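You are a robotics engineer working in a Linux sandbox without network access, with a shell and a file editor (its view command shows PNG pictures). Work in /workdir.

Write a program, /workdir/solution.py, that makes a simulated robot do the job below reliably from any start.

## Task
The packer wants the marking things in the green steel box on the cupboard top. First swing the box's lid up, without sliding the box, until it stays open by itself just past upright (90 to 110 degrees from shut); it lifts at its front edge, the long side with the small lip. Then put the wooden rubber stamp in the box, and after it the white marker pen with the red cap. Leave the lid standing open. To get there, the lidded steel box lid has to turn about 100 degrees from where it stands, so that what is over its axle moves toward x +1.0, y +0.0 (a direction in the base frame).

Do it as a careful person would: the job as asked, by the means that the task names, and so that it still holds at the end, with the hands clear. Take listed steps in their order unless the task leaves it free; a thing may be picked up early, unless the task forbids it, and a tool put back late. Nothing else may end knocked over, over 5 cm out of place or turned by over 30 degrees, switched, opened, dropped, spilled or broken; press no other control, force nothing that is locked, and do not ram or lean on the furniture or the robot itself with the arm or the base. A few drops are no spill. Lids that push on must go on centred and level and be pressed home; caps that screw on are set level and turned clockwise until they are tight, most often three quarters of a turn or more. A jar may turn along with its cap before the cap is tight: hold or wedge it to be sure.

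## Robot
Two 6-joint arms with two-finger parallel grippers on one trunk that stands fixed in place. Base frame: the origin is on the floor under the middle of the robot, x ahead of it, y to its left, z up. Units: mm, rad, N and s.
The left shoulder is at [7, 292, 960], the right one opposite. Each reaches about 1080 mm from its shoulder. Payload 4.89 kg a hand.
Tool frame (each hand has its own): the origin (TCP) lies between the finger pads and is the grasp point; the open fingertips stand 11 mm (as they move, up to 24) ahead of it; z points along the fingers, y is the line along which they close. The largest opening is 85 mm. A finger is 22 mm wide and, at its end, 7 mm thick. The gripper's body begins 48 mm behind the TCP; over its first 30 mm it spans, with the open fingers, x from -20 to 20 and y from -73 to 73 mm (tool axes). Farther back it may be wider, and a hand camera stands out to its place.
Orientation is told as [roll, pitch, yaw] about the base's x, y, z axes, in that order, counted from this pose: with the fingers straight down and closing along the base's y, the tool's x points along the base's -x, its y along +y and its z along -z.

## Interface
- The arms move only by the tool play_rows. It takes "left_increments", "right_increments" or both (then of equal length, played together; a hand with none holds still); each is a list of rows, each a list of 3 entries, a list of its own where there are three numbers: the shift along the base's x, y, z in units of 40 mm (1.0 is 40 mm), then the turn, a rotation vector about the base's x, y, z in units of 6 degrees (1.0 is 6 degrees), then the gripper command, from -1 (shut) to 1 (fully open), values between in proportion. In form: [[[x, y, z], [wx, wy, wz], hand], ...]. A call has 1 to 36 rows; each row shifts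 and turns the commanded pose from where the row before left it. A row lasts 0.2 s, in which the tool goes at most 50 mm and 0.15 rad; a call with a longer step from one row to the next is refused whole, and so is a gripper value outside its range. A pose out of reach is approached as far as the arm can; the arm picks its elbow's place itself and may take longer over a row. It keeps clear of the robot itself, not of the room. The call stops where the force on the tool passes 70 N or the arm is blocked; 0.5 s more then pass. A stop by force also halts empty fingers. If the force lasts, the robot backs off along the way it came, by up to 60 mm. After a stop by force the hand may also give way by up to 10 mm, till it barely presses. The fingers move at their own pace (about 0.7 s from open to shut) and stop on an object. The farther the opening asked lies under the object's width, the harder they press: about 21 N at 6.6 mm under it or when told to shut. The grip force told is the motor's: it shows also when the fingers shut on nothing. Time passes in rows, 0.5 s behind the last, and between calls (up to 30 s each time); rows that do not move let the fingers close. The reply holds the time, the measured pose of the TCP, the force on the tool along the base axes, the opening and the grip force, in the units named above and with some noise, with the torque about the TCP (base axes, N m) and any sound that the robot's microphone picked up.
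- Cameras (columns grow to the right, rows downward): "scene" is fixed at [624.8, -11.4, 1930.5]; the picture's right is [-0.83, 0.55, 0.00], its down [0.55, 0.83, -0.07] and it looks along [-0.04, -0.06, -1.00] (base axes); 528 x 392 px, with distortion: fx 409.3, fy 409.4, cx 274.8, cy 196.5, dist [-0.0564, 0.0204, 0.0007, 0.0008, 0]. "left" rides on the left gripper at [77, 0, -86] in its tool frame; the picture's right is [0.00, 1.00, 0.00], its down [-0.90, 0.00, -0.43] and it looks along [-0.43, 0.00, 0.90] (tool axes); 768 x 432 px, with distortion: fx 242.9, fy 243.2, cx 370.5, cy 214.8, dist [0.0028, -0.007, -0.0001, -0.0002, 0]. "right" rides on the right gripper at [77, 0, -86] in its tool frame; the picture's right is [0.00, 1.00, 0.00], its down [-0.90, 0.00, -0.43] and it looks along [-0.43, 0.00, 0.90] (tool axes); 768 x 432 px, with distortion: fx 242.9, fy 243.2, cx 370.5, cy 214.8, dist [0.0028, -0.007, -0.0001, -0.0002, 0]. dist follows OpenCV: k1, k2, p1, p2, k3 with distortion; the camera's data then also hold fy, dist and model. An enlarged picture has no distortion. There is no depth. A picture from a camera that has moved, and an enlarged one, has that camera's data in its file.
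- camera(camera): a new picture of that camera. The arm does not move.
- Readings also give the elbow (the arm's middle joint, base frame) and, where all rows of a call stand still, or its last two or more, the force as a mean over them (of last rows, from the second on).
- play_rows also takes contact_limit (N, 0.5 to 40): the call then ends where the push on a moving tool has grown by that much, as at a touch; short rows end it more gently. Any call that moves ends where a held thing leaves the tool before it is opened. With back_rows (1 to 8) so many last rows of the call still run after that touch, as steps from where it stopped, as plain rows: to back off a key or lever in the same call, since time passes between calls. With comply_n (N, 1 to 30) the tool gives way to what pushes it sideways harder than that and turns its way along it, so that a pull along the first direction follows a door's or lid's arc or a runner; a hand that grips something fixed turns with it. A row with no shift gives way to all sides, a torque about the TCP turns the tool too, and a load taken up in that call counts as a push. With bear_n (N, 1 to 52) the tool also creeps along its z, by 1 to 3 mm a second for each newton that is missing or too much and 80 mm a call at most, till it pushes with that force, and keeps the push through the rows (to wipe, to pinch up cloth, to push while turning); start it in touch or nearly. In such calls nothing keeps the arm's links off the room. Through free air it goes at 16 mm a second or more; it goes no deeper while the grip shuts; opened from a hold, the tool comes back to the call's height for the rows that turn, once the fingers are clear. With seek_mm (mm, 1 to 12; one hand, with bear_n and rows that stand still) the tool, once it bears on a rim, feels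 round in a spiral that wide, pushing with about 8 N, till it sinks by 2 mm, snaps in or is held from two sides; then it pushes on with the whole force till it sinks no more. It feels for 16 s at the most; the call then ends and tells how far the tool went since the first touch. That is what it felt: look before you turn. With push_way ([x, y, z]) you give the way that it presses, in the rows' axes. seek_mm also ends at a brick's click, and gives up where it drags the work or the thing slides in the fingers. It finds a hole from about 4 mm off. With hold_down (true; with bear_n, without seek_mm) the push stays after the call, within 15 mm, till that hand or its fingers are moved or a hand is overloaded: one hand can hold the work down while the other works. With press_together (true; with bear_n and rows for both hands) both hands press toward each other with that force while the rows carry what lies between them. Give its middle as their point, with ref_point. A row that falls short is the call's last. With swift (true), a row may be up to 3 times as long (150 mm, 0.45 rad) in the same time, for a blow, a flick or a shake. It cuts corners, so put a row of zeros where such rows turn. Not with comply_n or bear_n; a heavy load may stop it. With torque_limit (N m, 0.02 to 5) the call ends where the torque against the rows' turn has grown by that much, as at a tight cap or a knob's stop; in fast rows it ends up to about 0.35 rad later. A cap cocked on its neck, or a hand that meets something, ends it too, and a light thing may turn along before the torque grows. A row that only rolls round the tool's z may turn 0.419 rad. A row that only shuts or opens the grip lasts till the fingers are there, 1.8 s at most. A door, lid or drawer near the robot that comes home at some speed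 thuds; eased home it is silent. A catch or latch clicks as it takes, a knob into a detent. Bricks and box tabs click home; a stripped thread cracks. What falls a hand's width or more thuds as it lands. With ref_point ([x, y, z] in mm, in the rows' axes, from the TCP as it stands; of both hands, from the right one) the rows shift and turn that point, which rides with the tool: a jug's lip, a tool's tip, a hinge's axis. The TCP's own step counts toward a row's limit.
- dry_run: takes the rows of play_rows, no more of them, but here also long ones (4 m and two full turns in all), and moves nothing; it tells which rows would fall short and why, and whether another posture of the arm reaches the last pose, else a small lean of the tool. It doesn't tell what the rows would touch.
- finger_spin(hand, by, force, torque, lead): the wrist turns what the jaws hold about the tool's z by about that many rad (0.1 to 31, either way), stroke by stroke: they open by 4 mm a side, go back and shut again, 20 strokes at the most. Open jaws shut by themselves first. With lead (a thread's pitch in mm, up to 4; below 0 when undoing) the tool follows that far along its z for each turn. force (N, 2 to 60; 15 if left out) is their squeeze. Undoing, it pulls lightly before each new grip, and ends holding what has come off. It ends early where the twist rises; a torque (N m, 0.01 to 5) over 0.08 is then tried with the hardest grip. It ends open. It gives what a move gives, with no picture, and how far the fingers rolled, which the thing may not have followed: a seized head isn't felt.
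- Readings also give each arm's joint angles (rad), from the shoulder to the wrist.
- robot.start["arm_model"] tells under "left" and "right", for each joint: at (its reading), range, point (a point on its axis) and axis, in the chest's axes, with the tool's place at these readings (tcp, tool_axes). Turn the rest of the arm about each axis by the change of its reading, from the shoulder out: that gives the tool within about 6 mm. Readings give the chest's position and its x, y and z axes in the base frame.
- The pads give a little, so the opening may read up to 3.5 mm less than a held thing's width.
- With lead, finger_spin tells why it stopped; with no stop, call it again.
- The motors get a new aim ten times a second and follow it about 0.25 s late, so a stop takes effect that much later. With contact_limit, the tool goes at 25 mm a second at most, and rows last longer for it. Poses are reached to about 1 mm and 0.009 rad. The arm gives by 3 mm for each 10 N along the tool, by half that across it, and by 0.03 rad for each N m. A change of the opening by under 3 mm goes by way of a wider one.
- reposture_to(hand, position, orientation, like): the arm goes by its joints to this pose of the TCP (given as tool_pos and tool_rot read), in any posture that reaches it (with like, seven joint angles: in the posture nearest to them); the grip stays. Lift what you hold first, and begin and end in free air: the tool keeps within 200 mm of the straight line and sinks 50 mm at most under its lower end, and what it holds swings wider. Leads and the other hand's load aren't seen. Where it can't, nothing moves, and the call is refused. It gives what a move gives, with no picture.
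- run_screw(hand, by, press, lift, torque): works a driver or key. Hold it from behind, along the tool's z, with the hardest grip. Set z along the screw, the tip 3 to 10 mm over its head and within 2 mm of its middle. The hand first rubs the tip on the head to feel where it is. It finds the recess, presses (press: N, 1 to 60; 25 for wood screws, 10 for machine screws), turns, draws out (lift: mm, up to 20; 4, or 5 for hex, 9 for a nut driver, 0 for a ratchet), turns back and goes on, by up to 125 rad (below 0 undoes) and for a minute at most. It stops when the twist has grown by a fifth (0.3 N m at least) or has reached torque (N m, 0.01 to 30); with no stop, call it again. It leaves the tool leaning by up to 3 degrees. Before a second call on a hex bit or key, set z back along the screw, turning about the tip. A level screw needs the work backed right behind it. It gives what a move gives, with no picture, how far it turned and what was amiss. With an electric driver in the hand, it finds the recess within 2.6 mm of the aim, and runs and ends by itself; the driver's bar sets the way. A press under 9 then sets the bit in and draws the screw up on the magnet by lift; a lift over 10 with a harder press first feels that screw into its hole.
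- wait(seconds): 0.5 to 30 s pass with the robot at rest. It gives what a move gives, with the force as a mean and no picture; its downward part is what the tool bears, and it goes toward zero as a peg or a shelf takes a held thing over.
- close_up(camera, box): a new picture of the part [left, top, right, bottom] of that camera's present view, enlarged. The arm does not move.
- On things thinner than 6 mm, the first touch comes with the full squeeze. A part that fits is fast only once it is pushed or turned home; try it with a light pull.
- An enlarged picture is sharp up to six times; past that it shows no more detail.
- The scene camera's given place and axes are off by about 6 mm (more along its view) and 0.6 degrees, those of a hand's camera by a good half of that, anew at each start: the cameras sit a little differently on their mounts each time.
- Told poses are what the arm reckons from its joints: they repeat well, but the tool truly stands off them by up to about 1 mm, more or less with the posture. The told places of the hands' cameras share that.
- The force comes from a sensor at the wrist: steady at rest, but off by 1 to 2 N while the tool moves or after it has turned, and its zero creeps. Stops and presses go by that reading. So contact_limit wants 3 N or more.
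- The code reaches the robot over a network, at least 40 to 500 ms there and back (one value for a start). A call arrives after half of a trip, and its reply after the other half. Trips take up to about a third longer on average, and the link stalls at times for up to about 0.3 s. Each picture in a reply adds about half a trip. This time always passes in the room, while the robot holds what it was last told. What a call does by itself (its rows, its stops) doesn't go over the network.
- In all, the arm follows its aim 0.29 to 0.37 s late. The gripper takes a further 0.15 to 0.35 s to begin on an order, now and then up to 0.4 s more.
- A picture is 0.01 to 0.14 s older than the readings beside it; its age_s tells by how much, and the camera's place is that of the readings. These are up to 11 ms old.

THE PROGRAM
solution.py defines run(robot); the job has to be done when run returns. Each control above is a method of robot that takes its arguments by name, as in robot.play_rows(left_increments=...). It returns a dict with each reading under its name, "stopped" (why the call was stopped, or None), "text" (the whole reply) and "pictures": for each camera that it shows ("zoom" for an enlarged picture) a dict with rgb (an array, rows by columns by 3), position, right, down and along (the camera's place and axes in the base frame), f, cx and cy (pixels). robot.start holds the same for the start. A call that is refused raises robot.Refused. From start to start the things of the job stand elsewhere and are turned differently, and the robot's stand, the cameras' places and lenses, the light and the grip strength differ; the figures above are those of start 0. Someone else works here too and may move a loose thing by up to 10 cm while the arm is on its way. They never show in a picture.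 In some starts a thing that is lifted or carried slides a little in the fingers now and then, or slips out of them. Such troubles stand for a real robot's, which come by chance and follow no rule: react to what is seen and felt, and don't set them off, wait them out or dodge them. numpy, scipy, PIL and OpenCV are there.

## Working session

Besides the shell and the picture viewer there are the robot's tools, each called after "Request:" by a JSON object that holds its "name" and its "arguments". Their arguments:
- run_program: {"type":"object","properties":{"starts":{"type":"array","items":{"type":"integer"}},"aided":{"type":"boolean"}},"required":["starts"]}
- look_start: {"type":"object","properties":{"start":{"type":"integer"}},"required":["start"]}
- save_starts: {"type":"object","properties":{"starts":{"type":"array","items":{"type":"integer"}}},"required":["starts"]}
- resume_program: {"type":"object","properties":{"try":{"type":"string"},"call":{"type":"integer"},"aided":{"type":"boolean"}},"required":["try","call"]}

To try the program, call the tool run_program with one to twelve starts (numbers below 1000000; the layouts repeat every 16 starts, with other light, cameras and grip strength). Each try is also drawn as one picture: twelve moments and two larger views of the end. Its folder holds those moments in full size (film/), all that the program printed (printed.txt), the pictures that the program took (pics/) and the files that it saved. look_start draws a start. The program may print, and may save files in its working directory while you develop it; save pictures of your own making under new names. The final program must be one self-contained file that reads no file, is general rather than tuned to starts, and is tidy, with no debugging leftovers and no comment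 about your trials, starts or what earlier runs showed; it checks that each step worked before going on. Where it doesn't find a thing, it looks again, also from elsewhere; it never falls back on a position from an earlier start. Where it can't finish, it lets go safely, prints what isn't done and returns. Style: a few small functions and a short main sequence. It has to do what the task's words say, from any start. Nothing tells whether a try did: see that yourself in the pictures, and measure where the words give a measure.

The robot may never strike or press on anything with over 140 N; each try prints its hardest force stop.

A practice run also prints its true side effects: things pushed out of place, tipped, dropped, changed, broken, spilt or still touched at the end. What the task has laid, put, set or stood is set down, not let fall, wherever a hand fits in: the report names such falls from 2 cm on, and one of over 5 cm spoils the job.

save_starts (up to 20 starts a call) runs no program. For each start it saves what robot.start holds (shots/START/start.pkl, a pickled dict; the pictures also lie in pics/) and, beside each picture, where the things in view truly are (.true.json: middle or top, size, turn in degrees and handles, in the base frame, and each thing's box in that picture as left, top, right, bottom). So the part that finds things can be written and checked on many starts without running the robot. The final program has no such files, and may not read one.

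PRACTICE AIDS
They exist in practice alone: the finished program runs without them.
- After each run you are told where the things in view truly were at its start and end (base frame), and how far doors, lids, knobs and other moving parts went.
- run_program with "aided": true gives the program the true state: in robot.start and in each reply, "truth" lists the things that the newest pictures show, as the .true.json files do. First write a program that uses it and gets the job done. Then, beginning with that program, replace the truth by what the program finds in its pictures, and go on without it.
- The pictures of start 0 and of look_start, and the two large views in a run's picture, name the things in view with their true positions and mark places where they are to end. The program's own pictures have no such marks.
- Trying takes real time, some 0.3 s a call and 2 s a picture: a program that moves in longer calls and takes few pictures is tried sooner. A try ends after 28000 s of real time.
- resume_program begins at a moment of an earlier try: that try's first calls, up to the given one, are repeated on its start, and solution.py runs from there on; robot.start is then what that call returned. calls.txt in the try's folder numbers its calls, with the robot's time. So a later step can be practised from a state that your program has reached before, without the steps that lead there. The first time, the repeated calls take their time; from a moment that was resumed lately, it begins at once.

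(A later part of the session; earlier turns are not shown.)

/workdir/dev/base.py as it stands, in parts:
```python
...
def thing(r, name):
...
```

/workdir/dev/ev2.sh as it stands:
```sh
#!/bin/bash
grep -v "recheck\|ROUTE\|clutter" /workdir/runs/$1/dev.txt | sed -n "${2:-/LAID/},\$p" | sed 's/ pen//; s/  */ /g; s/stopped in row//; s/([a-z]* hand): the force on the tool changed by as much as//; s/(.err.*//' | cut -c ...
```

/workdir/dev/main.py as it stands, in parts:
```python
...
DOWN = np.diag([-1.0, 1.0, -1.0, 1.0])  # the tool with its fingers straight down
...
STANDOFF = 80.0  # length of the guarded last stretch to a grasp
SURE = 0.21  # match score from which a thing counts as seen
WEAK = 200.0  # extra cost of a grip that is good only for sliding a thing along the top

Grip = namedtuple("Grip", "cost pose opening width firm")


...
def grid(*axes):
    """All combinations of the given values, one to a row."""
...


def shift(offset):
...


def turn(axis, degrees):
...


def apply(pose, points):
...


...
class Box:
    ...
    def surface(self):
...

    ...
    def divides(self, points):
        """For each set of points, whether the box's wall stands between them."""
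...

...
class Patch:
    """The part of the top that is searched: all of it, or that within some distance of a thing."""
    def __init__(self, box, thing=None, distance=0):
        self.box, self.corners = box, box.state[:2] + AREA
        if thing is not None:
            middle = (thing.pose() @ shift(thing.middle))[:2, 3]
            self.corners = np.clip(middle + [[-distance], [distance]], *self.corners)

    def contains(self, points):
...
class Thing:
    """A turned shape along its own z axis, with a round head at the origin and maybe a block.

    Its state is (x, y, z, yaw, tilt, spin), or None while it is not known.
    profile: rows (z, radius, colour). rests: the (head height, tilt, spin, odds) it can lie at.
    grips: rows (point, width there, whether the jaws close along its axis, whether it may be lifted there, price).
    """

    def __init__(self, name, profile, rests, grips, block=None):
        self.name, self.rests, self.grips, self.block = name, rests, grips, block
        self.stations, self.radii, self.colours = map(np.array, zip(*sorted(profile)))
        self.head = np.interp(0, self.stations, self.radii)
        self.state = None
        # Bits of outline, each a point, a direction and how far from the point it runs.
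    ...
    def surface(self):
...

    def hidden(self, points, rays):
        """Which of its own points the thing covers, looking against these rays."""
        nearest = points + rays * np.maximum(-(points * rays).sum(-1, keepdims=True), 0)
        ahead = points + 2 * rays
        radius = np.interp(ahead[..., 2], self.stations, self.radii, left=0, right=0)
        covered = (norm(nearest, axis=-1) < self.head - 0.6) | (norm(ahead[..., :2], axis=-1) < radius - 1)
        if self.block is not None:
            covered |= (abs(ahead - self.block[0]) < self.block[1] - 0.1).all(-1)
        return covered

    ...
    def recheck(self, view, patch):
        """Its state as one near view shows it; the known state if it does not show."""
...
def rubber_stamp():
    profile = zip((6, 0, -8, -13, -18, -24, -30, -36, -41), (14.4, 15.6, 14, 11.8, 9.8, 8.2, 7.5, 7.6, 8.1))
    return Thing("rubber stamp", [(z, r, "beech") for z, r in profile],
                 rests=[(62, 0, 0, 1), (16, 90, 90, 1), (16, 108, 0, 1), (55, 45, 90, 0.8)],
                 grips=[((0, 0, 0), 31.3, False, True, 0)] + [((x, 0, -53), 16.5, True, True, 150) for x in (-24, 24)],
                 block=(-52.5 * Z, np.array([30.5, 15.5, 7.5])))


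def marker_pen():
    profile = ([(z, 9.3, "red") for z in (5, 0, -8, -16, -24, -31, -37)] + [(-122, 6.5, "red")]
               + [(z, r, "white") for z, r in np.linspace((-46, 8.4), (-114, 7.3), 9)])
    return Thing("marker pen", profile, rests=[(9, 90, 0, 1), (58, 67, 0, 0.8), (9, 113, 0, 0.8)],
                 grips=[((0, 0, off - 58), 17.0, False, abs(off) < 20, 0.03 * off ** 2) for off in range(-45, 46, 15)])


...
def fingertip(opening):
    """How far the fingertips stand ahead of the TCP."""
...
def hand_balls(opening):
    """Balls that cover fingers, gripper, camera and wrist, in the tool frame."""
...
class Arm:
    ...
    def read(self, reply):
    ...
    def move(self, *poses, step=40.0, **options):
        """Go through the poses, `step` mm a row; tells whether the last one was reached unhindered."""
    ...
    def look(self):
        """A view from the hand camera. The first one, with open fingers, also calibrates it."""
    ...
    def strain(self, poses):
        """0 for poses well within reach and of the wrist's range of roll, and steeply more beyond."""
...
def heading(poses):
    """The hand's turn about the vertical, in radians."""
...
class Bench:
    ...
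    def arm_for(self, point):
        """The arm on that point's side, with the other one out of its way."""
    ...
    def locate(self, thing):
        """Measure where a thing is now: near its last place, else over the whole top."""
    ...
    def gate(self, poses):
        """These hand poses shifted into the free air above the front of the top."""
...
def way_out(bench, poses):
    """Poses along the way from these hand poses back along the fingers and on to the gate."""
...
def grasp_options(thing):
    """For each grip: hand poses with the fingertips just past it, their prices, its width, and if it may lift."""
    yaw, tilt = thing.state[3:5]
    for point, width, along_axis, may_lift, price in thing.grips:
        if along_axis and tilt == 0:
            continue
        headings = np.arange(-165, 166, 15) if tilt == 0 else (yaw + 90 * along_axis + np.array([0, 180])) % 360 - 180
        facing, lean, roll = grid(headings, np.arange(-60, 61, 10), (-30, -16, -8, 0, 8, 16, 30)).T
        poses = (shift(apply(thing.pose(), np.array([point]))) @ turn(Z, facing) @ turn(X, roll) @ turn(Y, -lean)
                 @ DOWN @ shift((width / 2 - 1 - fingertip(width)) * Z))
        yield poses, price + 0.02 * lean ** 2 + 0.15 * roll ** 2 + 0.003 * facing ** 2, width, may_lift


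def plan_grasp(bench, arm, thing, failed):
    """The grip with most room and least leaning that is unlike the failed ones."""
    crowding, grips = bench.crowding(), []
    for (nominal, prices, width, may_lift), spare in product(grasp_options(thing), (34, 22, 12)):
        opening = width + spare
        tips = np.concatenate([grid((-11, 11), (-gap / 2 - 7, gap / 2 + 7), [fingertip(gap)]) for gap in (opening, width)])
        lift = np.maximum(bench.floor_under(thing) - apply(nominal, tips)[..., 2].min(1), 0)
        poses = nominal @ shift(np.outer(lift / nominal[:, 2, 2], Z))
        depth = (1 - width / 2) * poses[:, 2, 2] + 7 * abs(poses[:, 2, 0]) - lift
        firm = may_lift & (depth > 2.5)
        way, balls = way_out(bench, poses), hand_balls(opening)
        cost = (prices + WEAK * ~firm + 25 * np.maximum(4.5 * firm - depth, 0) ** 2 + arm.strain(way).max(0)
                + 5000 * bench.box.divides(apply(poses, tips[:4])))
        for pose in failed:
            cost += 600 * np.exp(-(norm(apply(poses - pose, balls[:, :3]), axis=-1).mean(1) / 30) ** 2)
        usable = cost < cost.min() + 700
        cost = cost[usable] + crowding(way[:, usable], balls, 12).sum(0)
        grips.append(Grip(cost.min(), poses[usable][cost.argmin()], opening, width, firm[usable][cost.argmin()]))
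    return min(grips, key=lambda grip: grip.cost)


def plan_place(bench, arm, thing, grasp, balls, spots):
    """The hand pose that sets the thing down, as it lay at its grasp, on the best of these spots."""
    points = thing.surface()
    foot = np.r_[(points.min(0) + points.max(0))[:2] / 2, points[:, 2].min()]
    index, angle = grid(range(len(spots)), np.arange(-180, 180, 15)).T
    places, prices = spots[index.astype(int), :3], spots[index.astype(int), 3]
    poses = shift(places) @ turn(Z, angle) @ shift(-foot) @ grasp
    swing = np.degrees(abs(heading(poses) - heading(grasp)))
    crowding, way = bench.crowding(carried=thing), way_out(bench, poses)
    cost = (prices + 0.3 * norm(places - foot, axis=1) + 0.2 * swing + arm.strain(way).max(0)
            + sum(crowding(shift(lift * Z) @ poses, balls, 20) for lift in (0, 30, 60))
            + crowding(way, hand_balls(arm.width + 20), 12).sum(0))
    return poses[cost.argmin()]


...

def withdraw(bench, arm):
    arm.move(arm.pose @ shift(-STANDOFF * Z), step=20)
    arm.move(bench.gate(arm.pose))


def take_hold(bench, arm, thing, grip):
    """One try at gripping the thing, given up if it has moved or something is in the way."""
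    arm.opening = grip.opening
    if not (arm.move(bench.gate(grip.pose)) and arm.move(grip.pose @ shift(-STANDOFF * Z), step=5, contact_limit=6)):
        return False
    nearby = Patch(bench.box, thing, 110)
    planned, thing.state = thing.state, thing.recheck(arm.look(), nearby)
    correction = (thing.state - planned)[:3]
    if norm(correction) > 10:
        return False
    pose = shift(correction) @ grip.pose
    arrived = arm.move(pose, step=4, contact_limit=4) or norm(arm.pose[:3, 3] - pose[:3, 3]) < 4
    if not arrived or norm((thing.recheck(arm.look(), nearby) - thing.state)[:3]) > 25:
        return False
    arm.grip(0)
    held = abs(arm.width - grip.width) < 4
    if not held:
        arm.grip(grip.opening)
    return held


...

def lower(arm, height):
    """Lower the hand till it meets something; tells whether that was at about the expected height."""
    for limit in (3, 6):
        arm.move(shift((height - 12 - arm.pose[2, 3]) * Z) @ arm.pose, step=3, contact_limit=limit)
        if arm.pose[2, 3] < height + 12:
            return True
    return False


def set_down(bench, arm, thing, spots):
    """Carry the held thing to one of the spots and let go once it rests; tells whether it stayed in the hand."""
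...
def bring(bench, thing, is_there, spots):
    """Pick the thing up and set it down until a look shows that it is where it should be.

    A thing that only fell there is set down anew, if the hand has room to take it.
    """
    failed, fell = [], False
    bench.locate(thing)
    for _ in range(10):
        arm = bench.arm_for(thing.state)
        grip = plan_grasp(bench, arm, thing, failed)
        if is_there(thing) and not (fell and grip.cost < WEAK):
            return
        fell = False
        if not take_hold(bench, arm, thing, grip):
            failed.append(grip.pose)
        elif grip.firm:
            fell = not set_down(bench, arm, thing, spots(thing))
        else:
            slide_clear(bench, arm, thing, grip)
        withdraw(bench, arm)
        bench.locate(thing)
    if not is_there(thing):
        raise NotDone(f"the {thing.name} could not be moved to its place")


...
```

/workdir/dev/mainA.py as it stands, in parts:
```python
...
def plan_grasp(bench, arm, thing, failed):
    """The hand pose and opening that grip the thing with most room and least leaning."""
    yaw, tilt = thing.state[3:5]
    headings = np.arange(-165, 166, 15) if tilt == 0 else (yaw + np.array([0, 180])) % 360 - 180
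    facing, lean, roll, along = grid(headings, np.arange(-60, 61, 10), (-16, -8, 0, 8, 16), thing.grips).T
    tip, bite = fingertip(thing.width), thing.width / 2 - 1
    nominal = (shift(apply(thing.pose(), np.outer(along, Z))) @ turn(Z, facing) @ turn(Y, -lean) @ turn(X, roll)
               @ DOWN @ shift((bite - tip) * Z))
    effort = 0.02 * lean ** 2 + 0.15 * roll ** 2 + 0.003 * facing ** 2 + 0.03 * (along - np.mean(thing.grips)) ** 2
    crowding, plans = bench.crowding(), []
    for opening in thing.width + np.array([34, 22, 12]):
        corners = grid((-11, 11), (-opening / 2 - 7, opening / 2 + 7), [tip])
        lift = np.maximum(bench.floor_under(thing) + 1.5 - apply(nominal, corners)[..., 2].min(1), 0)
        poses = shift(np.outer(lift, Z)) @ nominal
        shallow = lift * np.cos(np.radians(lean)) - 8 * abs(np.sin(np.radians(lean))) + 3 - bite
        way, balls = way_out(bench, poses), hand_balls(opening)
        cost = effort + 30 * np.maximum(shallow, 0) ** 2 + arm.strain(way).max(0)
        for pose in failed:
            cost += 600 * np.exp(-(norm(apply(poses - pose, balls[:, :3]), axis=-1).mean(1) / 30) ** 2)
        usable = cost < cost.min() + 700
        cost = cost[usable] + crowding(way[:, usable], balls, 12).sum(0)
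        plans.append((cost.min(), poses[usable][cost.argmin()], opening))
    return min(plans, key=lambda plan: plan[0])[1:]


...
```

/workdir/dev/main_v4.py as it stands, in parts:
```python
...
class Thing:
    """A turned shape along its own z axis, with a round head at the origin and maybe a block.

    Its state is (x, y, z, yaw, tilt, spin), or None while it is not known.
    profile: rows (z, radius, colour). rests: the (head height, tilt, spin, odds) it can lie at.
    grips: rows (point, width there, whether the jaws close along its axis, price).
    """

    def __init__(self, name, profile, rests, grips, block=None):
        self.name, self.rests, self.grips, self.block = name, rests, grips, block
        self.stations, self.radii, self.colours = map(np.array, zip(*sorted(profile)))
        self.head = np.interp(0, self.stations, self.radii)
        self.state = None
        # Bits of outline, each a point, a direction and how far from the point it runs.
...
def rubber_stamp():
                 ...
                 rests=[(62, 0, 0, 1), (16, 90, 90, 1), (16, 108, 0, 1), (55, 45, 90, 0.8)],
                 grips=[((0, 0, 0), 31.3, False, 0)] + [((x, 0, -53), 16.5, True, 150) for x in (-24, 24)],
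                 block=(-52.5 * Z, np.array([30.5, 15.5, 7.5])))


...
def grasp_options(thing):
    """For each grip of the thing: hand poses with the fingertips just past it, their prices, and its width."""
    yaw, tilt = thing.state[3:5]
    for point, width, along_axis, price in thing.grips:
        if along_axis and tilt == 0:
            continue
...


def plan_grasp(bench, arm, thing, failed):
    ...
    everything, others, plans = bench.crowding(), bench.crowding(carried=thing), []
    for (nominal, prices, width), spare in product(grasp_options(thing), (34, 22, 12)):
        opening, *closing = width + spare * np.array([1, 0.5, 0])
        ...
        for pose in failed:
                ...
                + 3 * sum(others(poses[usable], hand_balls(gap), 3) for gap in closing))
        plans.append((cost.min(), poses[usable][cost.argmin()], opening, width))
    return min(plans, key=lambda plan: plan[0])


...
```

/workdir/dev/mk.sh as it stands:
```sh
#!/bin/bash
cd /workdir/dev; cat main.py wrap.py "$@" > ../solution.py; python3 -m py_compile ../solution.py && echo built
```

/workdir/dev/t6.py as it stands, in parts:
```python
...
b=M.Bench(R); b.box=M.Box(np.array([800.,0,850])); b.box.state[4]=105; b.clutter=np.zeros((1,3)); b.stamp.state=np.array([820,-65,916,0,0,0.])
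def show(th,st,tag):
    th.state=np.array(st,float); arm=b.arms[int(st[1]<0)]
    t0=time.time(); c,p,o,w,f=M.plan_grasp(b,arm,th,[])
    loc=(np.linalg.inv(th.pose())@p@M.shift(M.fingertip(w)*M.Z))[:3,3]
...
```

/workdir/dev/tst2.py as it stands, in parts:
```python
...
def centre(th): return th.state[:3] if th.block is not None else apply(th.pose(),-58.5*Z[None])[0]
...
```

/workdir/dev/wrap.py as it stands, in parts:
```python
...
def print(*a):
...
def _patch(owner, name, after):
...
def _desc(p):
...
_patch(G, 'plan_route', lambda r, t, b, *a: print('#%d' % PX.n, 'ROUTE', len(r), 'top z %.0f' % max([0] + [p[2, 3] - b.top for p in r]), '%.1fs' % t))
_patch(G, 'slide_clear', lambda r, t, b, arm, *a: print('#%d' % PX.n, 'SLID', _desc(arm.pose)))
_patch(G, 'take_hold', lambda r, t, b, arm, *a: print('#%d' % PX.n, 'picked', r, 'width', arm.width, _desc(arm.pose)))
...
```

```bash
cd /workdir/dev; for s in 119 120 122; do echo == $s; ./ev2.sh 040_start$s | grep -v "box True" | sed 's/find marker \[[^]]*\]//' | head -24; done
```

```text
== 119
LAID [-13.5 148.3 9. ] [-0.1 -0.2 6.6]
#56  [ 778.1 139.5 858.5 -179.2 90. 0. ] err [-1.4 -0.6 -1.5] true [838. 141. 860.] tilt 36 yaw 180.0 
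#56 GRASP left [846.2 153.9 881.7] hd 1 lean 31 open [29. 17. 0.] cost 832 roll -30 0.2s
 closed 0.0 [845.3 155.4 887.3]
#63 picked False width 28.8 [845.3 155.5 887.5] hd 1 lean 32
#69  [ 775.8 136.8 858.5 -178.8 90. 0. ] err [-3.7 1. -1.5] true [838. 137. 860.] tilt 54 yaw -180.0 
#69 GRASP left [808.5 151.3 882.4] hd 1 lean 36 open [29. 17. 0.] cost 1334 roll -30 0.1s
 #73 STOP left  21  [808.2 154.8 883.8] F [0.2, 0.8, -1.0] w 28.8
 closed 3.6 [808.2 154.5 888.6]
#76 picked False width 28.3 [808.1 154.9 888.4] hd 1 lean 36
#82  [776.4 136.3 858.5 181.7 90. 0. ] err [-3.2 3. -1.5] true [838. 135. 860.] tilt 54 yaw -180.0 
#82 GRASP left [860.7 132.8 879.2] hd 2 lean 19 open [29. 17. 0.] cost 1490 roll 16 0.1s
 #86 STOP left  18  [857.2 126.8 898. ] F [0.3, -1.0, -0.6] w 28.8
#86 picked False width 28.8 [857.2 126.8 898. ] hd 2 lean 19
#92  [777.7 137.4 858.5 180.7 90. 0. ] err [-1.8 3.1 -1.5] true [838. 135. 860.] tilt 54 yaw -180.0 
#92 GRASP left [760.3 149.9 880.4] hd 1 lean 56 open [29. 17. 0.] cost 1406 roll -30 0.1s
 #96 STOP left  21  [757.4 147.8 881. ] F [-0.5, 0.3, -0.4] w 28.8
 closed 0.0 [757.3 147.8 882.2]
#99 picked False width 28.8 [757.3 147.8 882.1] hd 1 lean 56
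#105  [780.5 136.4 858.5 181. 90. 0. ] err [-2. 2.4 -1.5] true [841. 135. 860.] tilt 54 yaw 179.0 
#105 GRASP left [873.2 151.9 882.4] hd 1 lean 36 open [29. 17. 0.] cost 1572 roll -30 0.1s
 #109 STOP left  21  [872.1 154. 884.4] F [0.9, 1.1, -0.8] w 28.3
 closed 0.0 [872.4 153.8 888.2]
#112 picked False width 28.3 [872.3 154.2 888.2] hd 1 lean 35
== 120
LAID [ 30.7 160.8 9. ] [ 0.2 -0.8 4.8]
#57  [ 775.8 101.5 859.6 -179.7 90. 0. ] err [-0.7 -0.2 0.6] true [835. 102. 859.] tilt 18 yaw -180.0 
#57 GRASP left [823.6 115.6 883.5] hd 0 lean 36 open [29. 17. 0.] cost 490 roll -30 0.2s
 closed 14.0 [823.1 116.4 883.9]
#63 picked True width 14.0 [823.1 116.4 883.9] hd -0 lean 36
 #64 STOP left  2  w [822.2 118.8 887.8] F [-3.4, 2.5, 7.6] w 0.0
#65 SLID [822.1 118.9 888. ] hd -0 lean 36
#71  [774.8 97.4 859.6 179.7 90. 0. ] err [-1.7 -1.9 -0.4] true [835. 99. 860.] tilt 36 yaw -180.0 
#71 GRASP left [798.1 110.7 882.8] hd -0 lean 31 open [29. 17. 0.] cost 487 roll -30 0.2s
 closed 16.0 [797.1 112. 882.6]
#77 picked True width 16.0 [797.1 112. 882.6] hd -0 lean 32
 #78 STOP left  3  w [795.5 117.8 887.1] F [-1.2, 2.4, 7.0] w 3.5
#79 SLID [795.5 117.7 887.2] hd -0 lean 32
#85  [774.9 98.3 859.6 180.8 90. 0. ] err [-0.6 -0.9 -0.4] true [834. 100. 860.] tilt 36 yaw -179.0 
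#85 GRASP left [798. 112. 882.8] hd 1 lean 31 open [29. 17. 0.] cost 474 roll -30 0.2s
 closed 3.5 [797. 112.5 887.5]
#92 picked False width 28.9 [796.9 112.7 887.5] hd 0 lean 32
#98  [ 773.9 91.8 859.6 -178.8 90. 0. ] err [-1.6 -1.9 -0.4] true [834. 95. 860.] tilt 54 yaw -179.0 
#98 GRASP left [851.6 107.3 883.5] hd 1 lean 36 open [29. 17. 0.] cost 652 roll -30 0.1s
 closed 14.0 [850.7 110. 883.6]
#104 picked True width 14.0 [850.7 110. 883.6] hd 1 lean 35
 #105 STOP left  3  w [849.8 112.6 888. ] F [-1.8, 2.0, 8.1] w 0.0
#106 SLID [849.9 112.8 888.2] hd 1 lean 35
#112  [ 774.1 94.4 859.6 -178.7 90. 0. ] err [-1.4 -1.3 -0.4] true [834. 97. 860.] tilt 36 yaw -178.0 
== 122
LAID [ 1.4 144.2 9. ] [-0.6 -0.5 5.6]
#57  [689.7 88.2 859.1 178.9 90. 0. ] err [ 1.1 -0.9 0.1] true [747. 88. 859.] tilt 18 yaw 180.0 
#57 GRASP left [692.9 101.9 883. ] hd -1 lean 36 open [29. 17. 0.] cost 1098 roll -30 0.1s
 #61 STOP left  20  [689.7 103.2 887.4] F [-0.5, 0.6, -0.1] w 28.8
#61 picked False width 28.8 [689.7 103.2 887.4] hd -1 lean 36
#67  [ 688. 86.5 859.1 -180.6 90. 0. ] err [-0.5 -2.1 0.1] true [747. 88. 859.] tilt 18 yaw 180.0 
#67 GRASP left [741.4 99.4 882.3] hd -1 lean 31 open [29. 17. 0.] cost 1390 roll -30 0.2s
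 #72 STOP left  20  [742.4 102.6 881.6] F [0.0, 0.6, 0.8] w 28.5
 closed 14.3 [742.4 102.6 883.3]
#74 picked True width 14.3 [742.4 102.6 883.3] hd -0 lean 32
 #75 STOP left  3  w [741.4 105.7 885.8] F [-0.2, 0.2, -0.4] w 0.0
#76 SLID [741.3 105.7 885.8] hd -1 lean 32
#82  [687.5 85.1 859.1 178.9 90. 0. ] err [-0. -0.1 0.1] true [746. 84. 859.] tilt 18 yaw 179.0 
#82 GRASP left [741. 97.5 882.3] hd -1 lean 31 open [29. 17. 0.] cost 1313 roll -30 0.1s
 #87 STOP left  19  [738.8 104. 893.4] F [-0.1, 1.0, -0.9] w 28.8
#87 picked False width 28.8 [738.8 104. 893.4] hd -1 lean 31
#93  [ 686.3 84.8 859.1 -181.1 90. 0. ] err [-1.2 -0.4 0.1] true [746. 84. 859.] tilt 18 yaw 179.0 
#93 GRASP left [669.3 97.8 881.1] hd -1 lean 56 open [29. 17. 0.] cost 1408 roll -30 0.1s
 #97 STOP left  19  [662.7 100.3 887.9] F [-0.3, -0.7, -0.5] w 29.1
#97 picked False width 29.1 [662.7 100.3 887.9] hd -2 lean 56
#103  [686.9 85.6 859.1 179.6 90. 0. ] err [-0.6 1.2 0.1] true [746. 84. 859.] tilt 18 yaw 179.0 
#103 GRASP left [744.8 79.6 878.4] hd -0 lean 16 open [29. 17. 1.] cost 1440 roll 16 0.1s
 #108 STOP left  17  [746.1 75.1 900.9] F [0.1, -1.5, -0.7] w 29.4
#108 picked False width 29.4 [746.1 75.1 900.9] hd -0 lean 16
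```

```bash
cd /workdir/dev; cp main.py main_v5.py; grep -h GRASP ../runs/040_start1*/dev.txt | grep "cost [0-9] \|cost [0-9][0-9] " | head -5; python3 - <<'EOF'
s=open('main.py').read()
def rep(a,b,n=1):
    global s
    assert s.count(a)==n,(a,s.count(a))
    s=s.replace(a,b)
rep('''WEAK = 200.0  # extra cost of a grip that is good only for sliding a thing along the top

Grip = namedtuple("Grip", "cost pose opening width firm")
''','''TIGHT = 150.0  # cost of a grip from which the hand is short of room

Grip = namedtuple("Grip", "cost pose opening width")
''')
rep("whether the jaws close along its axis, whether it may be lifted there, price)","whether the jaws close along its axis, price)")
rep("grips=[((0, 0, 0), 31.3, False, True, 0)] + [((x, 0, -53), 16.5, True, True, 150) for x in (-24, 24)],",
    "grips=[((0, 0, 0), 31.3, False, 0)] + [((x, 0, -53), 16.5, True, 150) for x in (-24, 24)],")
rep("grips=[((0, 0, off - 58), 17.0, False, abs(off) < 20, 0.03 * off ** 2) for off in range(-45, 46, 15)])",
    "grips=[((0, 0, off - 58), 17.0, False, 0.15 * off ** 2) for off in (-30, -15, 0, 15, 30)])")
rep('''    def hidden(self, points, rays):
''','''    def centre(self):
        return apply(self.pose(), self.middle[None])[0]

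    def can_roll(self):
        return self.block is None and self.state[4] == 90

    def hidden(self, points, rays):
''')
rep('''            middle = (thing.pose() @ shift(thing.middle))[:2, 3]
            self.corners = np.clip(middle + [[-distance], [distance]], *self.corners)
''','''            self.corners = np.clip(thing.centre()[:2] + [[-distance], [distance]], *self.corners)
''')
rep('''    """For each grip: hand poses with the fingertips just past it, their prices, its width, and if it may lift."""''',
    '''    """For each grip of the thing: hand poses with the fingertips just past it, their prices, and its width."""''')
rep("for point, width, along_axis, may_lift, price in thing.grips:","for point, width, along_axis, price in thing.grips:")
rep("(-30, -16, -8, 0, 8, 16, 30)","(-16, -8, 0, 8, 16)")
rep("0.003 * facing ** 2, width, may_lift","0.003 * facing ** 2, width")
rep("(nominal, prices, width, may_lift)","(nominal, prices, width)")
rep("        firm = may_lift & (depth > 2.5)\n","")
rep('''        cost = (prices + WEAK * ~firm + 25 * np.maximum(4.5 * firm - depth, 0) ** 2 + arm.strain(way).max(0)
                + 5000 * bench.box.divides(apply(poses, tips[:4])))
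''','''        cost = (prices + 25 * np.maximum(4.5 - depth, 0) ** 2 + arm.strain(way).max(0)
                + 1e6 * bench.box.divides(apply(poses, tips[:4])))
''')
rep(", opening, width, firm[usable][cost.argmin()]))",", opening, width))")
rep('''def plan_place(''','''def plan_roll(bench, arm, thing):
    """The first and last pose of a stroke of the shut fingertips that rolls a lying pen into the open."""
    side, facing, lean, travel = grid((-90, 90), (0, 180), (0, 10, 20), (4, 8, 12, 16)).T
    course = shift(thing.centre()) @ turn(Z, thing.state[3] + side)
    ahead = shift(np.outer(travel, X))
    on_top = shift([8, 0, thing.head - 1 + fingertip(0)]) @ turn(Z, facing) @ DOWN
    starts, ends = course @ turn(Y, lean) @ inv(ahead) @ on_top, course @ ahead @ turn(Y, lean) @ on_top
    crowding, way = bench.crowding(carried=thing), way_out(bench, starts)
    cost = (crowding(course @ ahead @ inv(course) @ thing.pose(), thing.balls, 70) / 100 + lean
            + crowding(way, hand_balls(0), 10).sum(0) + arm.strain(way).max(0))
    return starts[cost.argmin()], ends[cost.argmin()]


def plan_place(''')
a=s.index("def take_hold("); b=s.index("def lower(")
s=s[:a]+'''def approach(bench, arm, thing, pose, opening):
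    """Bring the hand to a pose at the thing; given up if the thing has moved or something is in the way."""
    arm.opening = opening
    if not (arm.move(bench.gate(pose)) and arm.move(pose @ shift(-STANDOFF * Z), step=5, contact_limit=6)):
        return False
    nearby = Patch(bench.box, thing, 110)
    planned, thing.state = thing.state, thing.recheck(arm.look(), nearby)
    correction = (thing.state - planned)[:3]
    if norm(correction) > 10:
        return False
    pose = shift(correction) @ pose
    arm.move(pose, step=4, contact_limit=4)
    arrived = norm(arm.pose[:3, 3] - pose[:3, 3]) < 4.5
    return arrived and norm((thing.recheck(arm.look(), nearby) - thing.state)[:3]) < 25


def take_hold(bench, arm, thing, grip):
    if not approach(bench, arm, thing, grip.pose, grip.opening):
        return False
    arm.grip(0)
    held = abs(arm.width - grip.width) < 4
    if not held:
        arm.grip(grip.opening)
    return held


def roll_clear(bench, arm, thing):
    start, end = plan_roll(bench, arm, thing)
    if approach(bench, arm, thing, start @ shift(2 * Z), 0):
        pressing = arm.pose @ shift(1.2 * Z)
        arm.move(pressing, pressing @ inv(start) @ end, step=3, contact_limit=12)


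'''+s[b:]
a=s.index('''    A thing that only fell there'''); b=s.index("        withdraw(bench, arm)\n        bench.locate(thing)\n    if not is_there")
s=s[:a]+'''    A thing that only fell there is set down anew, if the hand has room to take it.
    """
    failed, fell = [], False
    bench.locate(thing)
    for attempt in range(14):
        arm = bench.arm_for(thing.state)
        grip = plan_grasp(bench, arm, thing, failed)
        if is_there(thing) and not (fell and grip.cost < TIGHT):
            return
        fell = False
        if grip.cost > TIGHT and thing.can_roll() and attempt < 9:
            roll_clear(bench, arm, thing)
        elif take_hold(bench, arm, thing, grip):
            fell = not set_down(bench, arm, thing, spots(thing))
        else:
            failed.append(grip.pose)
'''+s[b:]
open('main.py','w').write(s)
w=open('wrap.py').read()
w=w.replace("_patch(G, 'slide_clear', lambda r, t, b, arm, *a: print('#%d' % PX.n, 'SLID', _desc(arm.pose)))","_patch(G, 'roll_clear', lambda r, t, b, arm, *a: print('#%d' % PX.n, 'ROLLED', _desc(arm.pose)))\n_patch(G, 'plan_roll', lambda r, t, *a: print('#%d' % PX.n, 'ROLL', _desc(r[0]), '->', r[1][:3, 3]))")
open('wrap.py','w').write(w)
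t=open('t6.py').read()
t=t.replace("c,p,o,w,f=M.plan_grasp(b,arm,th,[])","c,p,o,w=M.plan_grasp(b,arm,th,[]); f=''\n    if c>M.TIGHT and th.can_roll():\n        s,e=M.plan_roll(b,arm,th); B=M.hand_balls(0); f='ROLL %s %s hd %.0f lean %.0f clear %.1f'%((s@M.shift(23.7*M.Z))[:3,3]-[800,0,850],(e-s)[:3,3],np.degrees(M.heading(s)),np.degrees(np.arccos(-s[2,2])),(M.cKDTree(b.box.surface()).query(M.apply(s,B[:,:3]))[0]-B[:,3]).min())")
open('t6.py','w').write(t)
EOF
export OMP_NUM_THREADS=1 OPENBLAS_NUM_THREADS=1; python3 t6.py | sed -n 1,16p | sed 's/tip \[[^]]*\]//'; ./mk.sh wall.py
```

```text
#41 GRASP left [845.4 238.9 875. ] hd -1 lean 10 open [51. 17.  1.] cost 2 roll 0 0.2s
#41 GRASP left [799.1 187.6 876.1] hd -0 lean 0 open [51. 17.  1.] cost 0 roll 0 0.2s
#155 GRASP left [804.7 -10.9 878.6] hd -44 lean 0 open [51. 17.  1.] cost 6 roll 0 0.2s
#41 GRASP left [797.4 237.7 876.5] hd 1 lean 0 open [51. 17.  1.] cost 0 roll 0 0.1s
#41 GRASP left [749.7 187.5 875.6] hd 0 lean 0 open [51. 17.  1.] cost 0 roll 0 0.1s
('out', 0, 240, 180) cost 0 hd -0 lean -0 roll 0 open 51  clear 47.6  0.1s
('out', 0, 183, 180) cost 13 hd -0 lean -0 roll -8 open 39  clear 9.6  0.1s
('out', 0, 168, 180) cost 114 hd -0 lean -0 roll -16 open 39  clear 4.1  0.1s
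('out', 0, 160, 180) cost 269 hd -0 lean 10 roll -16 open 29  clear 0.6 ROLL [ -2.4 152.   17.3] [ 0. 32.  0.] hd 90 lean 0 clear 12.0 0.1s
('out', 0, 153, 180) cost 579 hd -0 lean 10 roll -16 open 29  clear -5.3 ROLL [ -2.4 146.6  18.6] [ 0.  31.8 -2.8] hd 90 lean 10 clear 14.6 0.1s
('out', 27, 155, 180) cost 477 hd -0 lean -10 roll -16 open 29  clear -3.8 ROLL [ 24.6 147.   17.3] [ 0. 32.  0.] hd 90 lean 0 clear 7.3 0.1s
('out', 68, 156, 180) cost 431 hd -0 lean 10 roll -16 open 29  clear -3.1 ROLL [ 65.6 149.6  18.6] [ 0.  31.8 -2.8] hd 90 lean 10 clear 15.9 0.1s
('out', -30, 153, 180) cost 548 hd -0 lean 50 roll -8 open 29  clear -1.3 ROLL [-32.4 146.6  18.6] [ 0.  31.8 -2.8] hd 90 lean 10 clear 14.6 0.1s
('out', 0, 145, 180) cost 1399 hd -0 lean -0 roll 16 open 39  clear -4.1 ROLL [ -2.4 140.3  19.5] [ 0.  31.  -5.5] hd 90 lean 20 clear 10.2 0.1s
('out', 0, 140, 180) cost 1405 hd -0 lean -0 roll 16 open 29  clear -3.9 ROLL [ -2.4 135.3  19.5] [ 0.  31.  -5.5] hd 90 lean 20 clear 5.2 0.1s
('out', 0, 134, 180) cost 1000019 hd -0 lean -0 roll 0 open 51  clear 7.2 ROLL [ -2.4 133.1  18.2] [ 0.  23.3 -4.1] hd 90 lean 20 clear 3.4 0.1s
('out', 0, 128, 180) cost 1000000 hd -0 lean -0 roll 0 open 51  clear 13.1 ROLL [ -2.4 134.6  15.4] [ 0.   7.8 -1.4] hd 90 lean 20 clear 5.5 0.1s
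('out', -41, 149, -159) cost 308 hd 21 lean -10 roll -16 open 29  clear 3.8 ROLL [-41.6 143.8  19.5] [-11.1  29.   -5.5] hd 111 lean 20 clear 11.5 0.2s
('out', -18, 155, -161) cost 222 hd 19 lean -10 roll -16 open 29  clear 3.7 ROLL [-18.2 148.1  18.6] [-10.3  30.   -2.8] hd 109 lean 10 clear 10.1 0.2s
('out', -34, 153, -164) cost 301 hd 16 lean -10 roll -16 open 29  clear 4.2 ROLL [-34.6 146.1  18.6] [-8.8 30.5 -2.8] hd 106 lean 10 clear 9.2 0.2s
('out', -29, 168, -167) cost 108 hd 13 lean -0 roll -16 open 39  clear 4.6  0.2s
built
```

```bash
cd /workdir/dev; ls; cat mk.sh; cat wall.py; cat slip.py; cat wrap.py; cat ev2.sh; cat sm.py
```

```text
a1.py
a2.py
base.py
box1.py
cal.py
cm.py
col.py
crops.py
data.py
ds.pkl
ds.py
e1.py
e2.py
e3.py
e4.py
e5.py
e6.py
ev.sh
ev2.sh
exp1.py
exp2.py
exp3.py
fitbox.py
geo.py
kin.py
last.sh
m0.png
m1.png
m2.png
m3.png
m4.png
m5.png
main.py
mainA.py
main_v0.py
main_v1.py
main_v2.py
main_v3.py
main_v4.py
main_v5.py
map1.py
mk.sh
mont.py
moves.py
o1.txt
o2.txt
parts.py
per.py
pics.py
resume.py
slip.py
slips.py
sm.py
st.py
t1.py
t2.py
t3.py
t4.py
t5.py
t6.py
tf.py
tf2.py
tf2_s.pkl
tf3.py
tf3_stamp.pkl
tf_A.pkl
tf_A2.pkl
tf_Am.pkl
tf_base.pkl
tst.py
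tst2.py
v1.py
v2.py
wall.py
wrap.py
#!/bin/bash
cd /workdir/dev; cat main.py wrap.py "$@" > ../solution.py; python3 -m py_compile ../solution.py && echo built

# ---- test: the marker is first laid close along the box's wall; the stamp is left out
_rng = []
def prelude(px):
    _rng.append(np.random.default_rng(int(px.start['pictures']['scene']['rgb'].sum())))
_sd, _once, _put = set_down, [], put_in_box
def set_down(bench, arm, thing, spots):
    if _once or thing is not bench.marker: return _sd(bench, arm, thing, spots)
    _once.append(1); r = _rng[0]
    mid = apply(thing.pose(), -58.5 * Z[None])[0]
    target = bench.box.state[:3] + [r.uniform(-30, 70), r.uniform(140, 163), mid[2] - bench.top]
    goal = shift(target) @ turn(X, -28) @ shift(-mid) @ arm.pose
    arm.move(shift(25 * Z) @ arm.pose, shift(25 * Z) @ goal, step=15)
    arm.move(goal, step=3, contact_limit=3)
    thing.state[:3] += target - mid
    arm.grip(arm.width + 9); print('LAID', target - bench.box.state[:3], arm.pose[:3, 3] - goal[:3, 3])
    return True
def put_in_box(bench, thing):
    if thing is bench.marker: _put(bench, thing)
def final_check(bench):
    bench.box.fit(bench.look_twice(bench.box.state[:3], 400), with_lid=True)

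# ---- stress test: lets the held thing go at a random point of the carry
_left = {}
_rng = []
def prelude(px):
    _rng.append(np.random.default_rng(int(px.start['pictures']['scene']['rgb'].sum())))
    _left.update({'rubber stamp': 2, 'marker pen': 2})
_route = plan_route
_armed = []
def plan_route(bench, arm, thing, *a):
    r = _route(bench, arm, thing, *a)
    if _left[thing.name] > 0:
        _left[thing.name] -= 1; _armed.append((thing, arm.width))
    return r
_get = Proxy.__getattr__
def _slipping(s, name):
    f = _get(s, name)
    if name != 'play_rows' or not _armed: return f
    def g(**k):
        th, width = _armed.pop(); (key, rows), = k.items()
        w = np.cumsum([np.linalg.norm(r[0]) + 0.1 for r in rows]); n = int(np.searchsorted(w, _rng[0].uniform(0.1, 0.75) * w[-1]))
        n = min(n, 30); g_open = (width + 16) / 42.5 - 1
        rr = rows[:n] + [[r[0], r[1], g_open] for r in rows[n:n + 2]] + [[[0, 0, 0], [0, 0, 0], g_open]] * 3
        f(**{key: rr}); r = f(**{key: [[[0, 0, 0], [0, 0, 0], -1]]})
        print('#%d INJECT' % s.n, th.name, np.array(r[key.split('_')[0] + '_tool_pos']))
        r['stopped'] = 'injected'; return r
    return g
Proxy.__getattr__ = _slipping


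# ======== development wrapper ========
import pickle, time, traceback
TRUE, LOG = {}, []
_out = open('dev.txt', 'w')
import builtins
def print(*a):
    builtins.print(*a, file=_out, flush=True)
np.set_printoptions(precision=1, suppress=True, linewidth=200)
def _watch(r):
    for t in r.get('truth', None) or []:
        TRUE[t['name']] = t
class Proxy:
    def __init__(s, robot):
        s._r = robot; s.start = robot.start; s.Refused = robot.Refused; s.n = 0; s.clock = 0; _watch(robot.start)
    def __getattr__(s, name):
        def f(**k):
            r = getattr(s._r, name)(**k); s.n += 1; _watch(r); s.clock = r.get('clock', s.clock)
            if name == 'play_rows':
                side = 'left' if 'left_increments' in k else 'right'
                if r['stopped']: print('   #%d STOP' % s.n, side, r['stopped'][:75], np.array(r[side + '_tool_pos']), 'F', r[side + '_ft_force'], 'w', r[side + '_grip_width'])
                if r.get('sound') or 'sound' in r['text']: print('   #%d SOUND' % s.n, [l for l in r['text'].split('\n') if 'sound' in l])
            return r
        return f
def _err(th):
    if th.state is None or th.name not in TRUE: return None
    t = TRUE[th.name]
    c = th.state[:3] if th.block is not None else apply(th.pose(), -58.5 * Z[None])[0]
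    k = np.array(t['handles'][0] if th.block is not None else t['centre'])
    return 'err %s true %s tilt %s yaw %s' % (c - k, k, t['tilt'], t['yaw'])
def _patch(owner, name, after):
    old = getattr(owner, name) if not isinstance(owner, dict) else owner[name]
    def new(*a, **k):
        t0 = time.process_time(); r = old(*a, **k); after(r, time.process_time() - t0, *a, **k); return r
    if isinstance(owner, dict): owner[name] = new
    else: setattr(owner, name, new)
SC = []
_patch(Thing, 'search', lambda r, t, *a: SC.append(round(float(r[0]), 2)))
def _found(r, t, th, *a):
    F = isinstance(a[0], list)
    print('#%d' % PX.n, 'find' if F else 'recheck', th.name, SC, th.state, _err(th), '' if F else r - th.state); SC.clear()
_patch(Thing, 'find', _found); _patch(Thing, 'recheck', _found)
def _fit(r, t, box, *a, **k):
    T = TRUE.get('lidded steel box lid')
    print('#%d' % PX.n, 'box', r, box.state, T and ('err', box.state[:3] - (np.array(T['pivot']) - [86, 0, 54]), 'lid', T['now']))
_patch(Box, 'fit', _fit)
def _desc(p):
    return '%s hd %.0f lean %.0f' % (p[:3, 3], np.degrees(heading(p)), np.degrees(np.arccos(min(1, -p[2, 2]))))
G = globals()
_patch(G, 'plan_grasp', lambda r, t, b, arm, th, *a: print('#%d' % PX.n, 'GRASP', arm.side, _desc(r[1]), 'open', np.array(r[2:], float), 'cost %.0f roll %.0f' % (r[0], np.degrees(np.arcsin(r[1][2, 1]))), '%.1fs' % t))
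_patch(G, 'plan_place', lambda r, t, *a: print('#%d' % PX.n, 'PLACE', _desc(r), '%.1fs' % t))
_patch(G, 'plan_route', lambda r, t, b, *a: print('#%d' % PX.n, 'ROUTE', len(r), 'top z %.0f' % max([0] + [p[2, 3] - b.top for p in r]), '%.1fs' % t))
_patch(G, 'roll_clear', lambda r, t, b, arm, *a: print('#%d' % PX.n, 'ROLLED', _desc(arm.pose)))
_patch(G, 'plan_roll', lambda r, t, *a: print('#%d' % PX.n, 'ROLL', _desc(r[0]), '->', r[1][:3, 3]))
_patch(G, 'take_hold', lambda r, t, b, arm, *a: print('#%d' % PX.n, 'picked', r, 'width', arm.width, _desc(arm.pose)))
_patch(G, 'set_down', lambda r, t, b, arm, *a: print('#%d' % PX.n, 'set down', _desc(arm.pose)))
_patch(G, 'swing_lid', lambda r, t, arm, *a: print('#%d' % PX.n, 'swung', _desc(arm.pose)))
_patch(Bench, 'map_clutter', lambda r, t, b, *a: print('clutter', len(b.clutter), 'spots', len(b.bare_spots)))
_patch(Arm, 'grip', lambda r, t, arm, o: o == 0 and print('   closed', arm.width, arm.pose[:3, 3]))
_run = run
def run(robot):
    global PX
    PX = Proxy(robot)
    try:
        if 'prelude' in G: G['prelude'](PX)
        _run(PX)
    except Exception:
        print(traceback.format_exc())
    print('END', {k: (t.get('centre'), t.get('tilt')) for k, t in TRUE.items() if 'stamp' in k or 'marker' in k})
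    print('calls', PX.n, 'clock', PX.clock)
#!/bin/bash
grep -v "recheck\|ROUTE\|clutter" /workdir/runs/$1/dev.txt | sed -n "${2:-/LAID/},\$p" | sed 's/ pen//; s/  */ /g; s/stopped in row//; s/([a-z]* hand): the force on the tool changed by as much as//; s/(.err.*//' | cut -c1-140
import sys,glob,re
for d in sorted(glob.glob('/workdir/runs/%s_start*'%sys.argv[1]),key=lambda d:int(d.split('start')[-1])):
    t=open(d+'/dev.txt').read(); L=t.split('\n')
    ev=[]
    for l in L:
        if 'picked False' in l: ev.append('nopick')
        if 'slipped' in l: ev.append('SLIP-'+l.split()[1])
        if ' None None' in l and 'find' in l: ev.append('nofind')
        if 'box False' in l: ev.append('nobox')
        if 'SOUND' in l: ev.append('sound')
        if 'Traceback' in l: ev.append('CRASH')
        if l.startswith('Stopped'): ev.append(l[:60])
        if 'STOP' in l and 'as much as' not in l and 'force on the tool changed' not in l: ev.append('stop:'+l.split('):')[-1][:30])
    lids=[float(re.findall(r'[-\d.]+',l.split(']')[0])[-1]) for l in L if ' box True' in l]
    print(d.split('/')[-1],'ok' if 'Done: check' in t else 'FAIL','picks',t.count('picked True'),'swings',t.count('swung'),'lid',lids[-1:] ,L[-2],*ev,end='')
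    e=[l for l in L if ' box True' in l]
    if len(e)<=2: print()
    else:
        P=[[float(x) for x in re.findall(r'-?\d+\.?\d*',l.split('[')[1].split(']')[0])[:2]]+[float(x) for x in re.findall(r'-?\d+\.?\d*',l.split('[')[2].split(']')[0])[:2]] for l in (e[0],e[-1])]
        print(' | box moved %.0f %.0f'%tuple(P[1][i]-P[1][i+2]-P[0][i]+P[0][i+2] for i in (0,1)))
```

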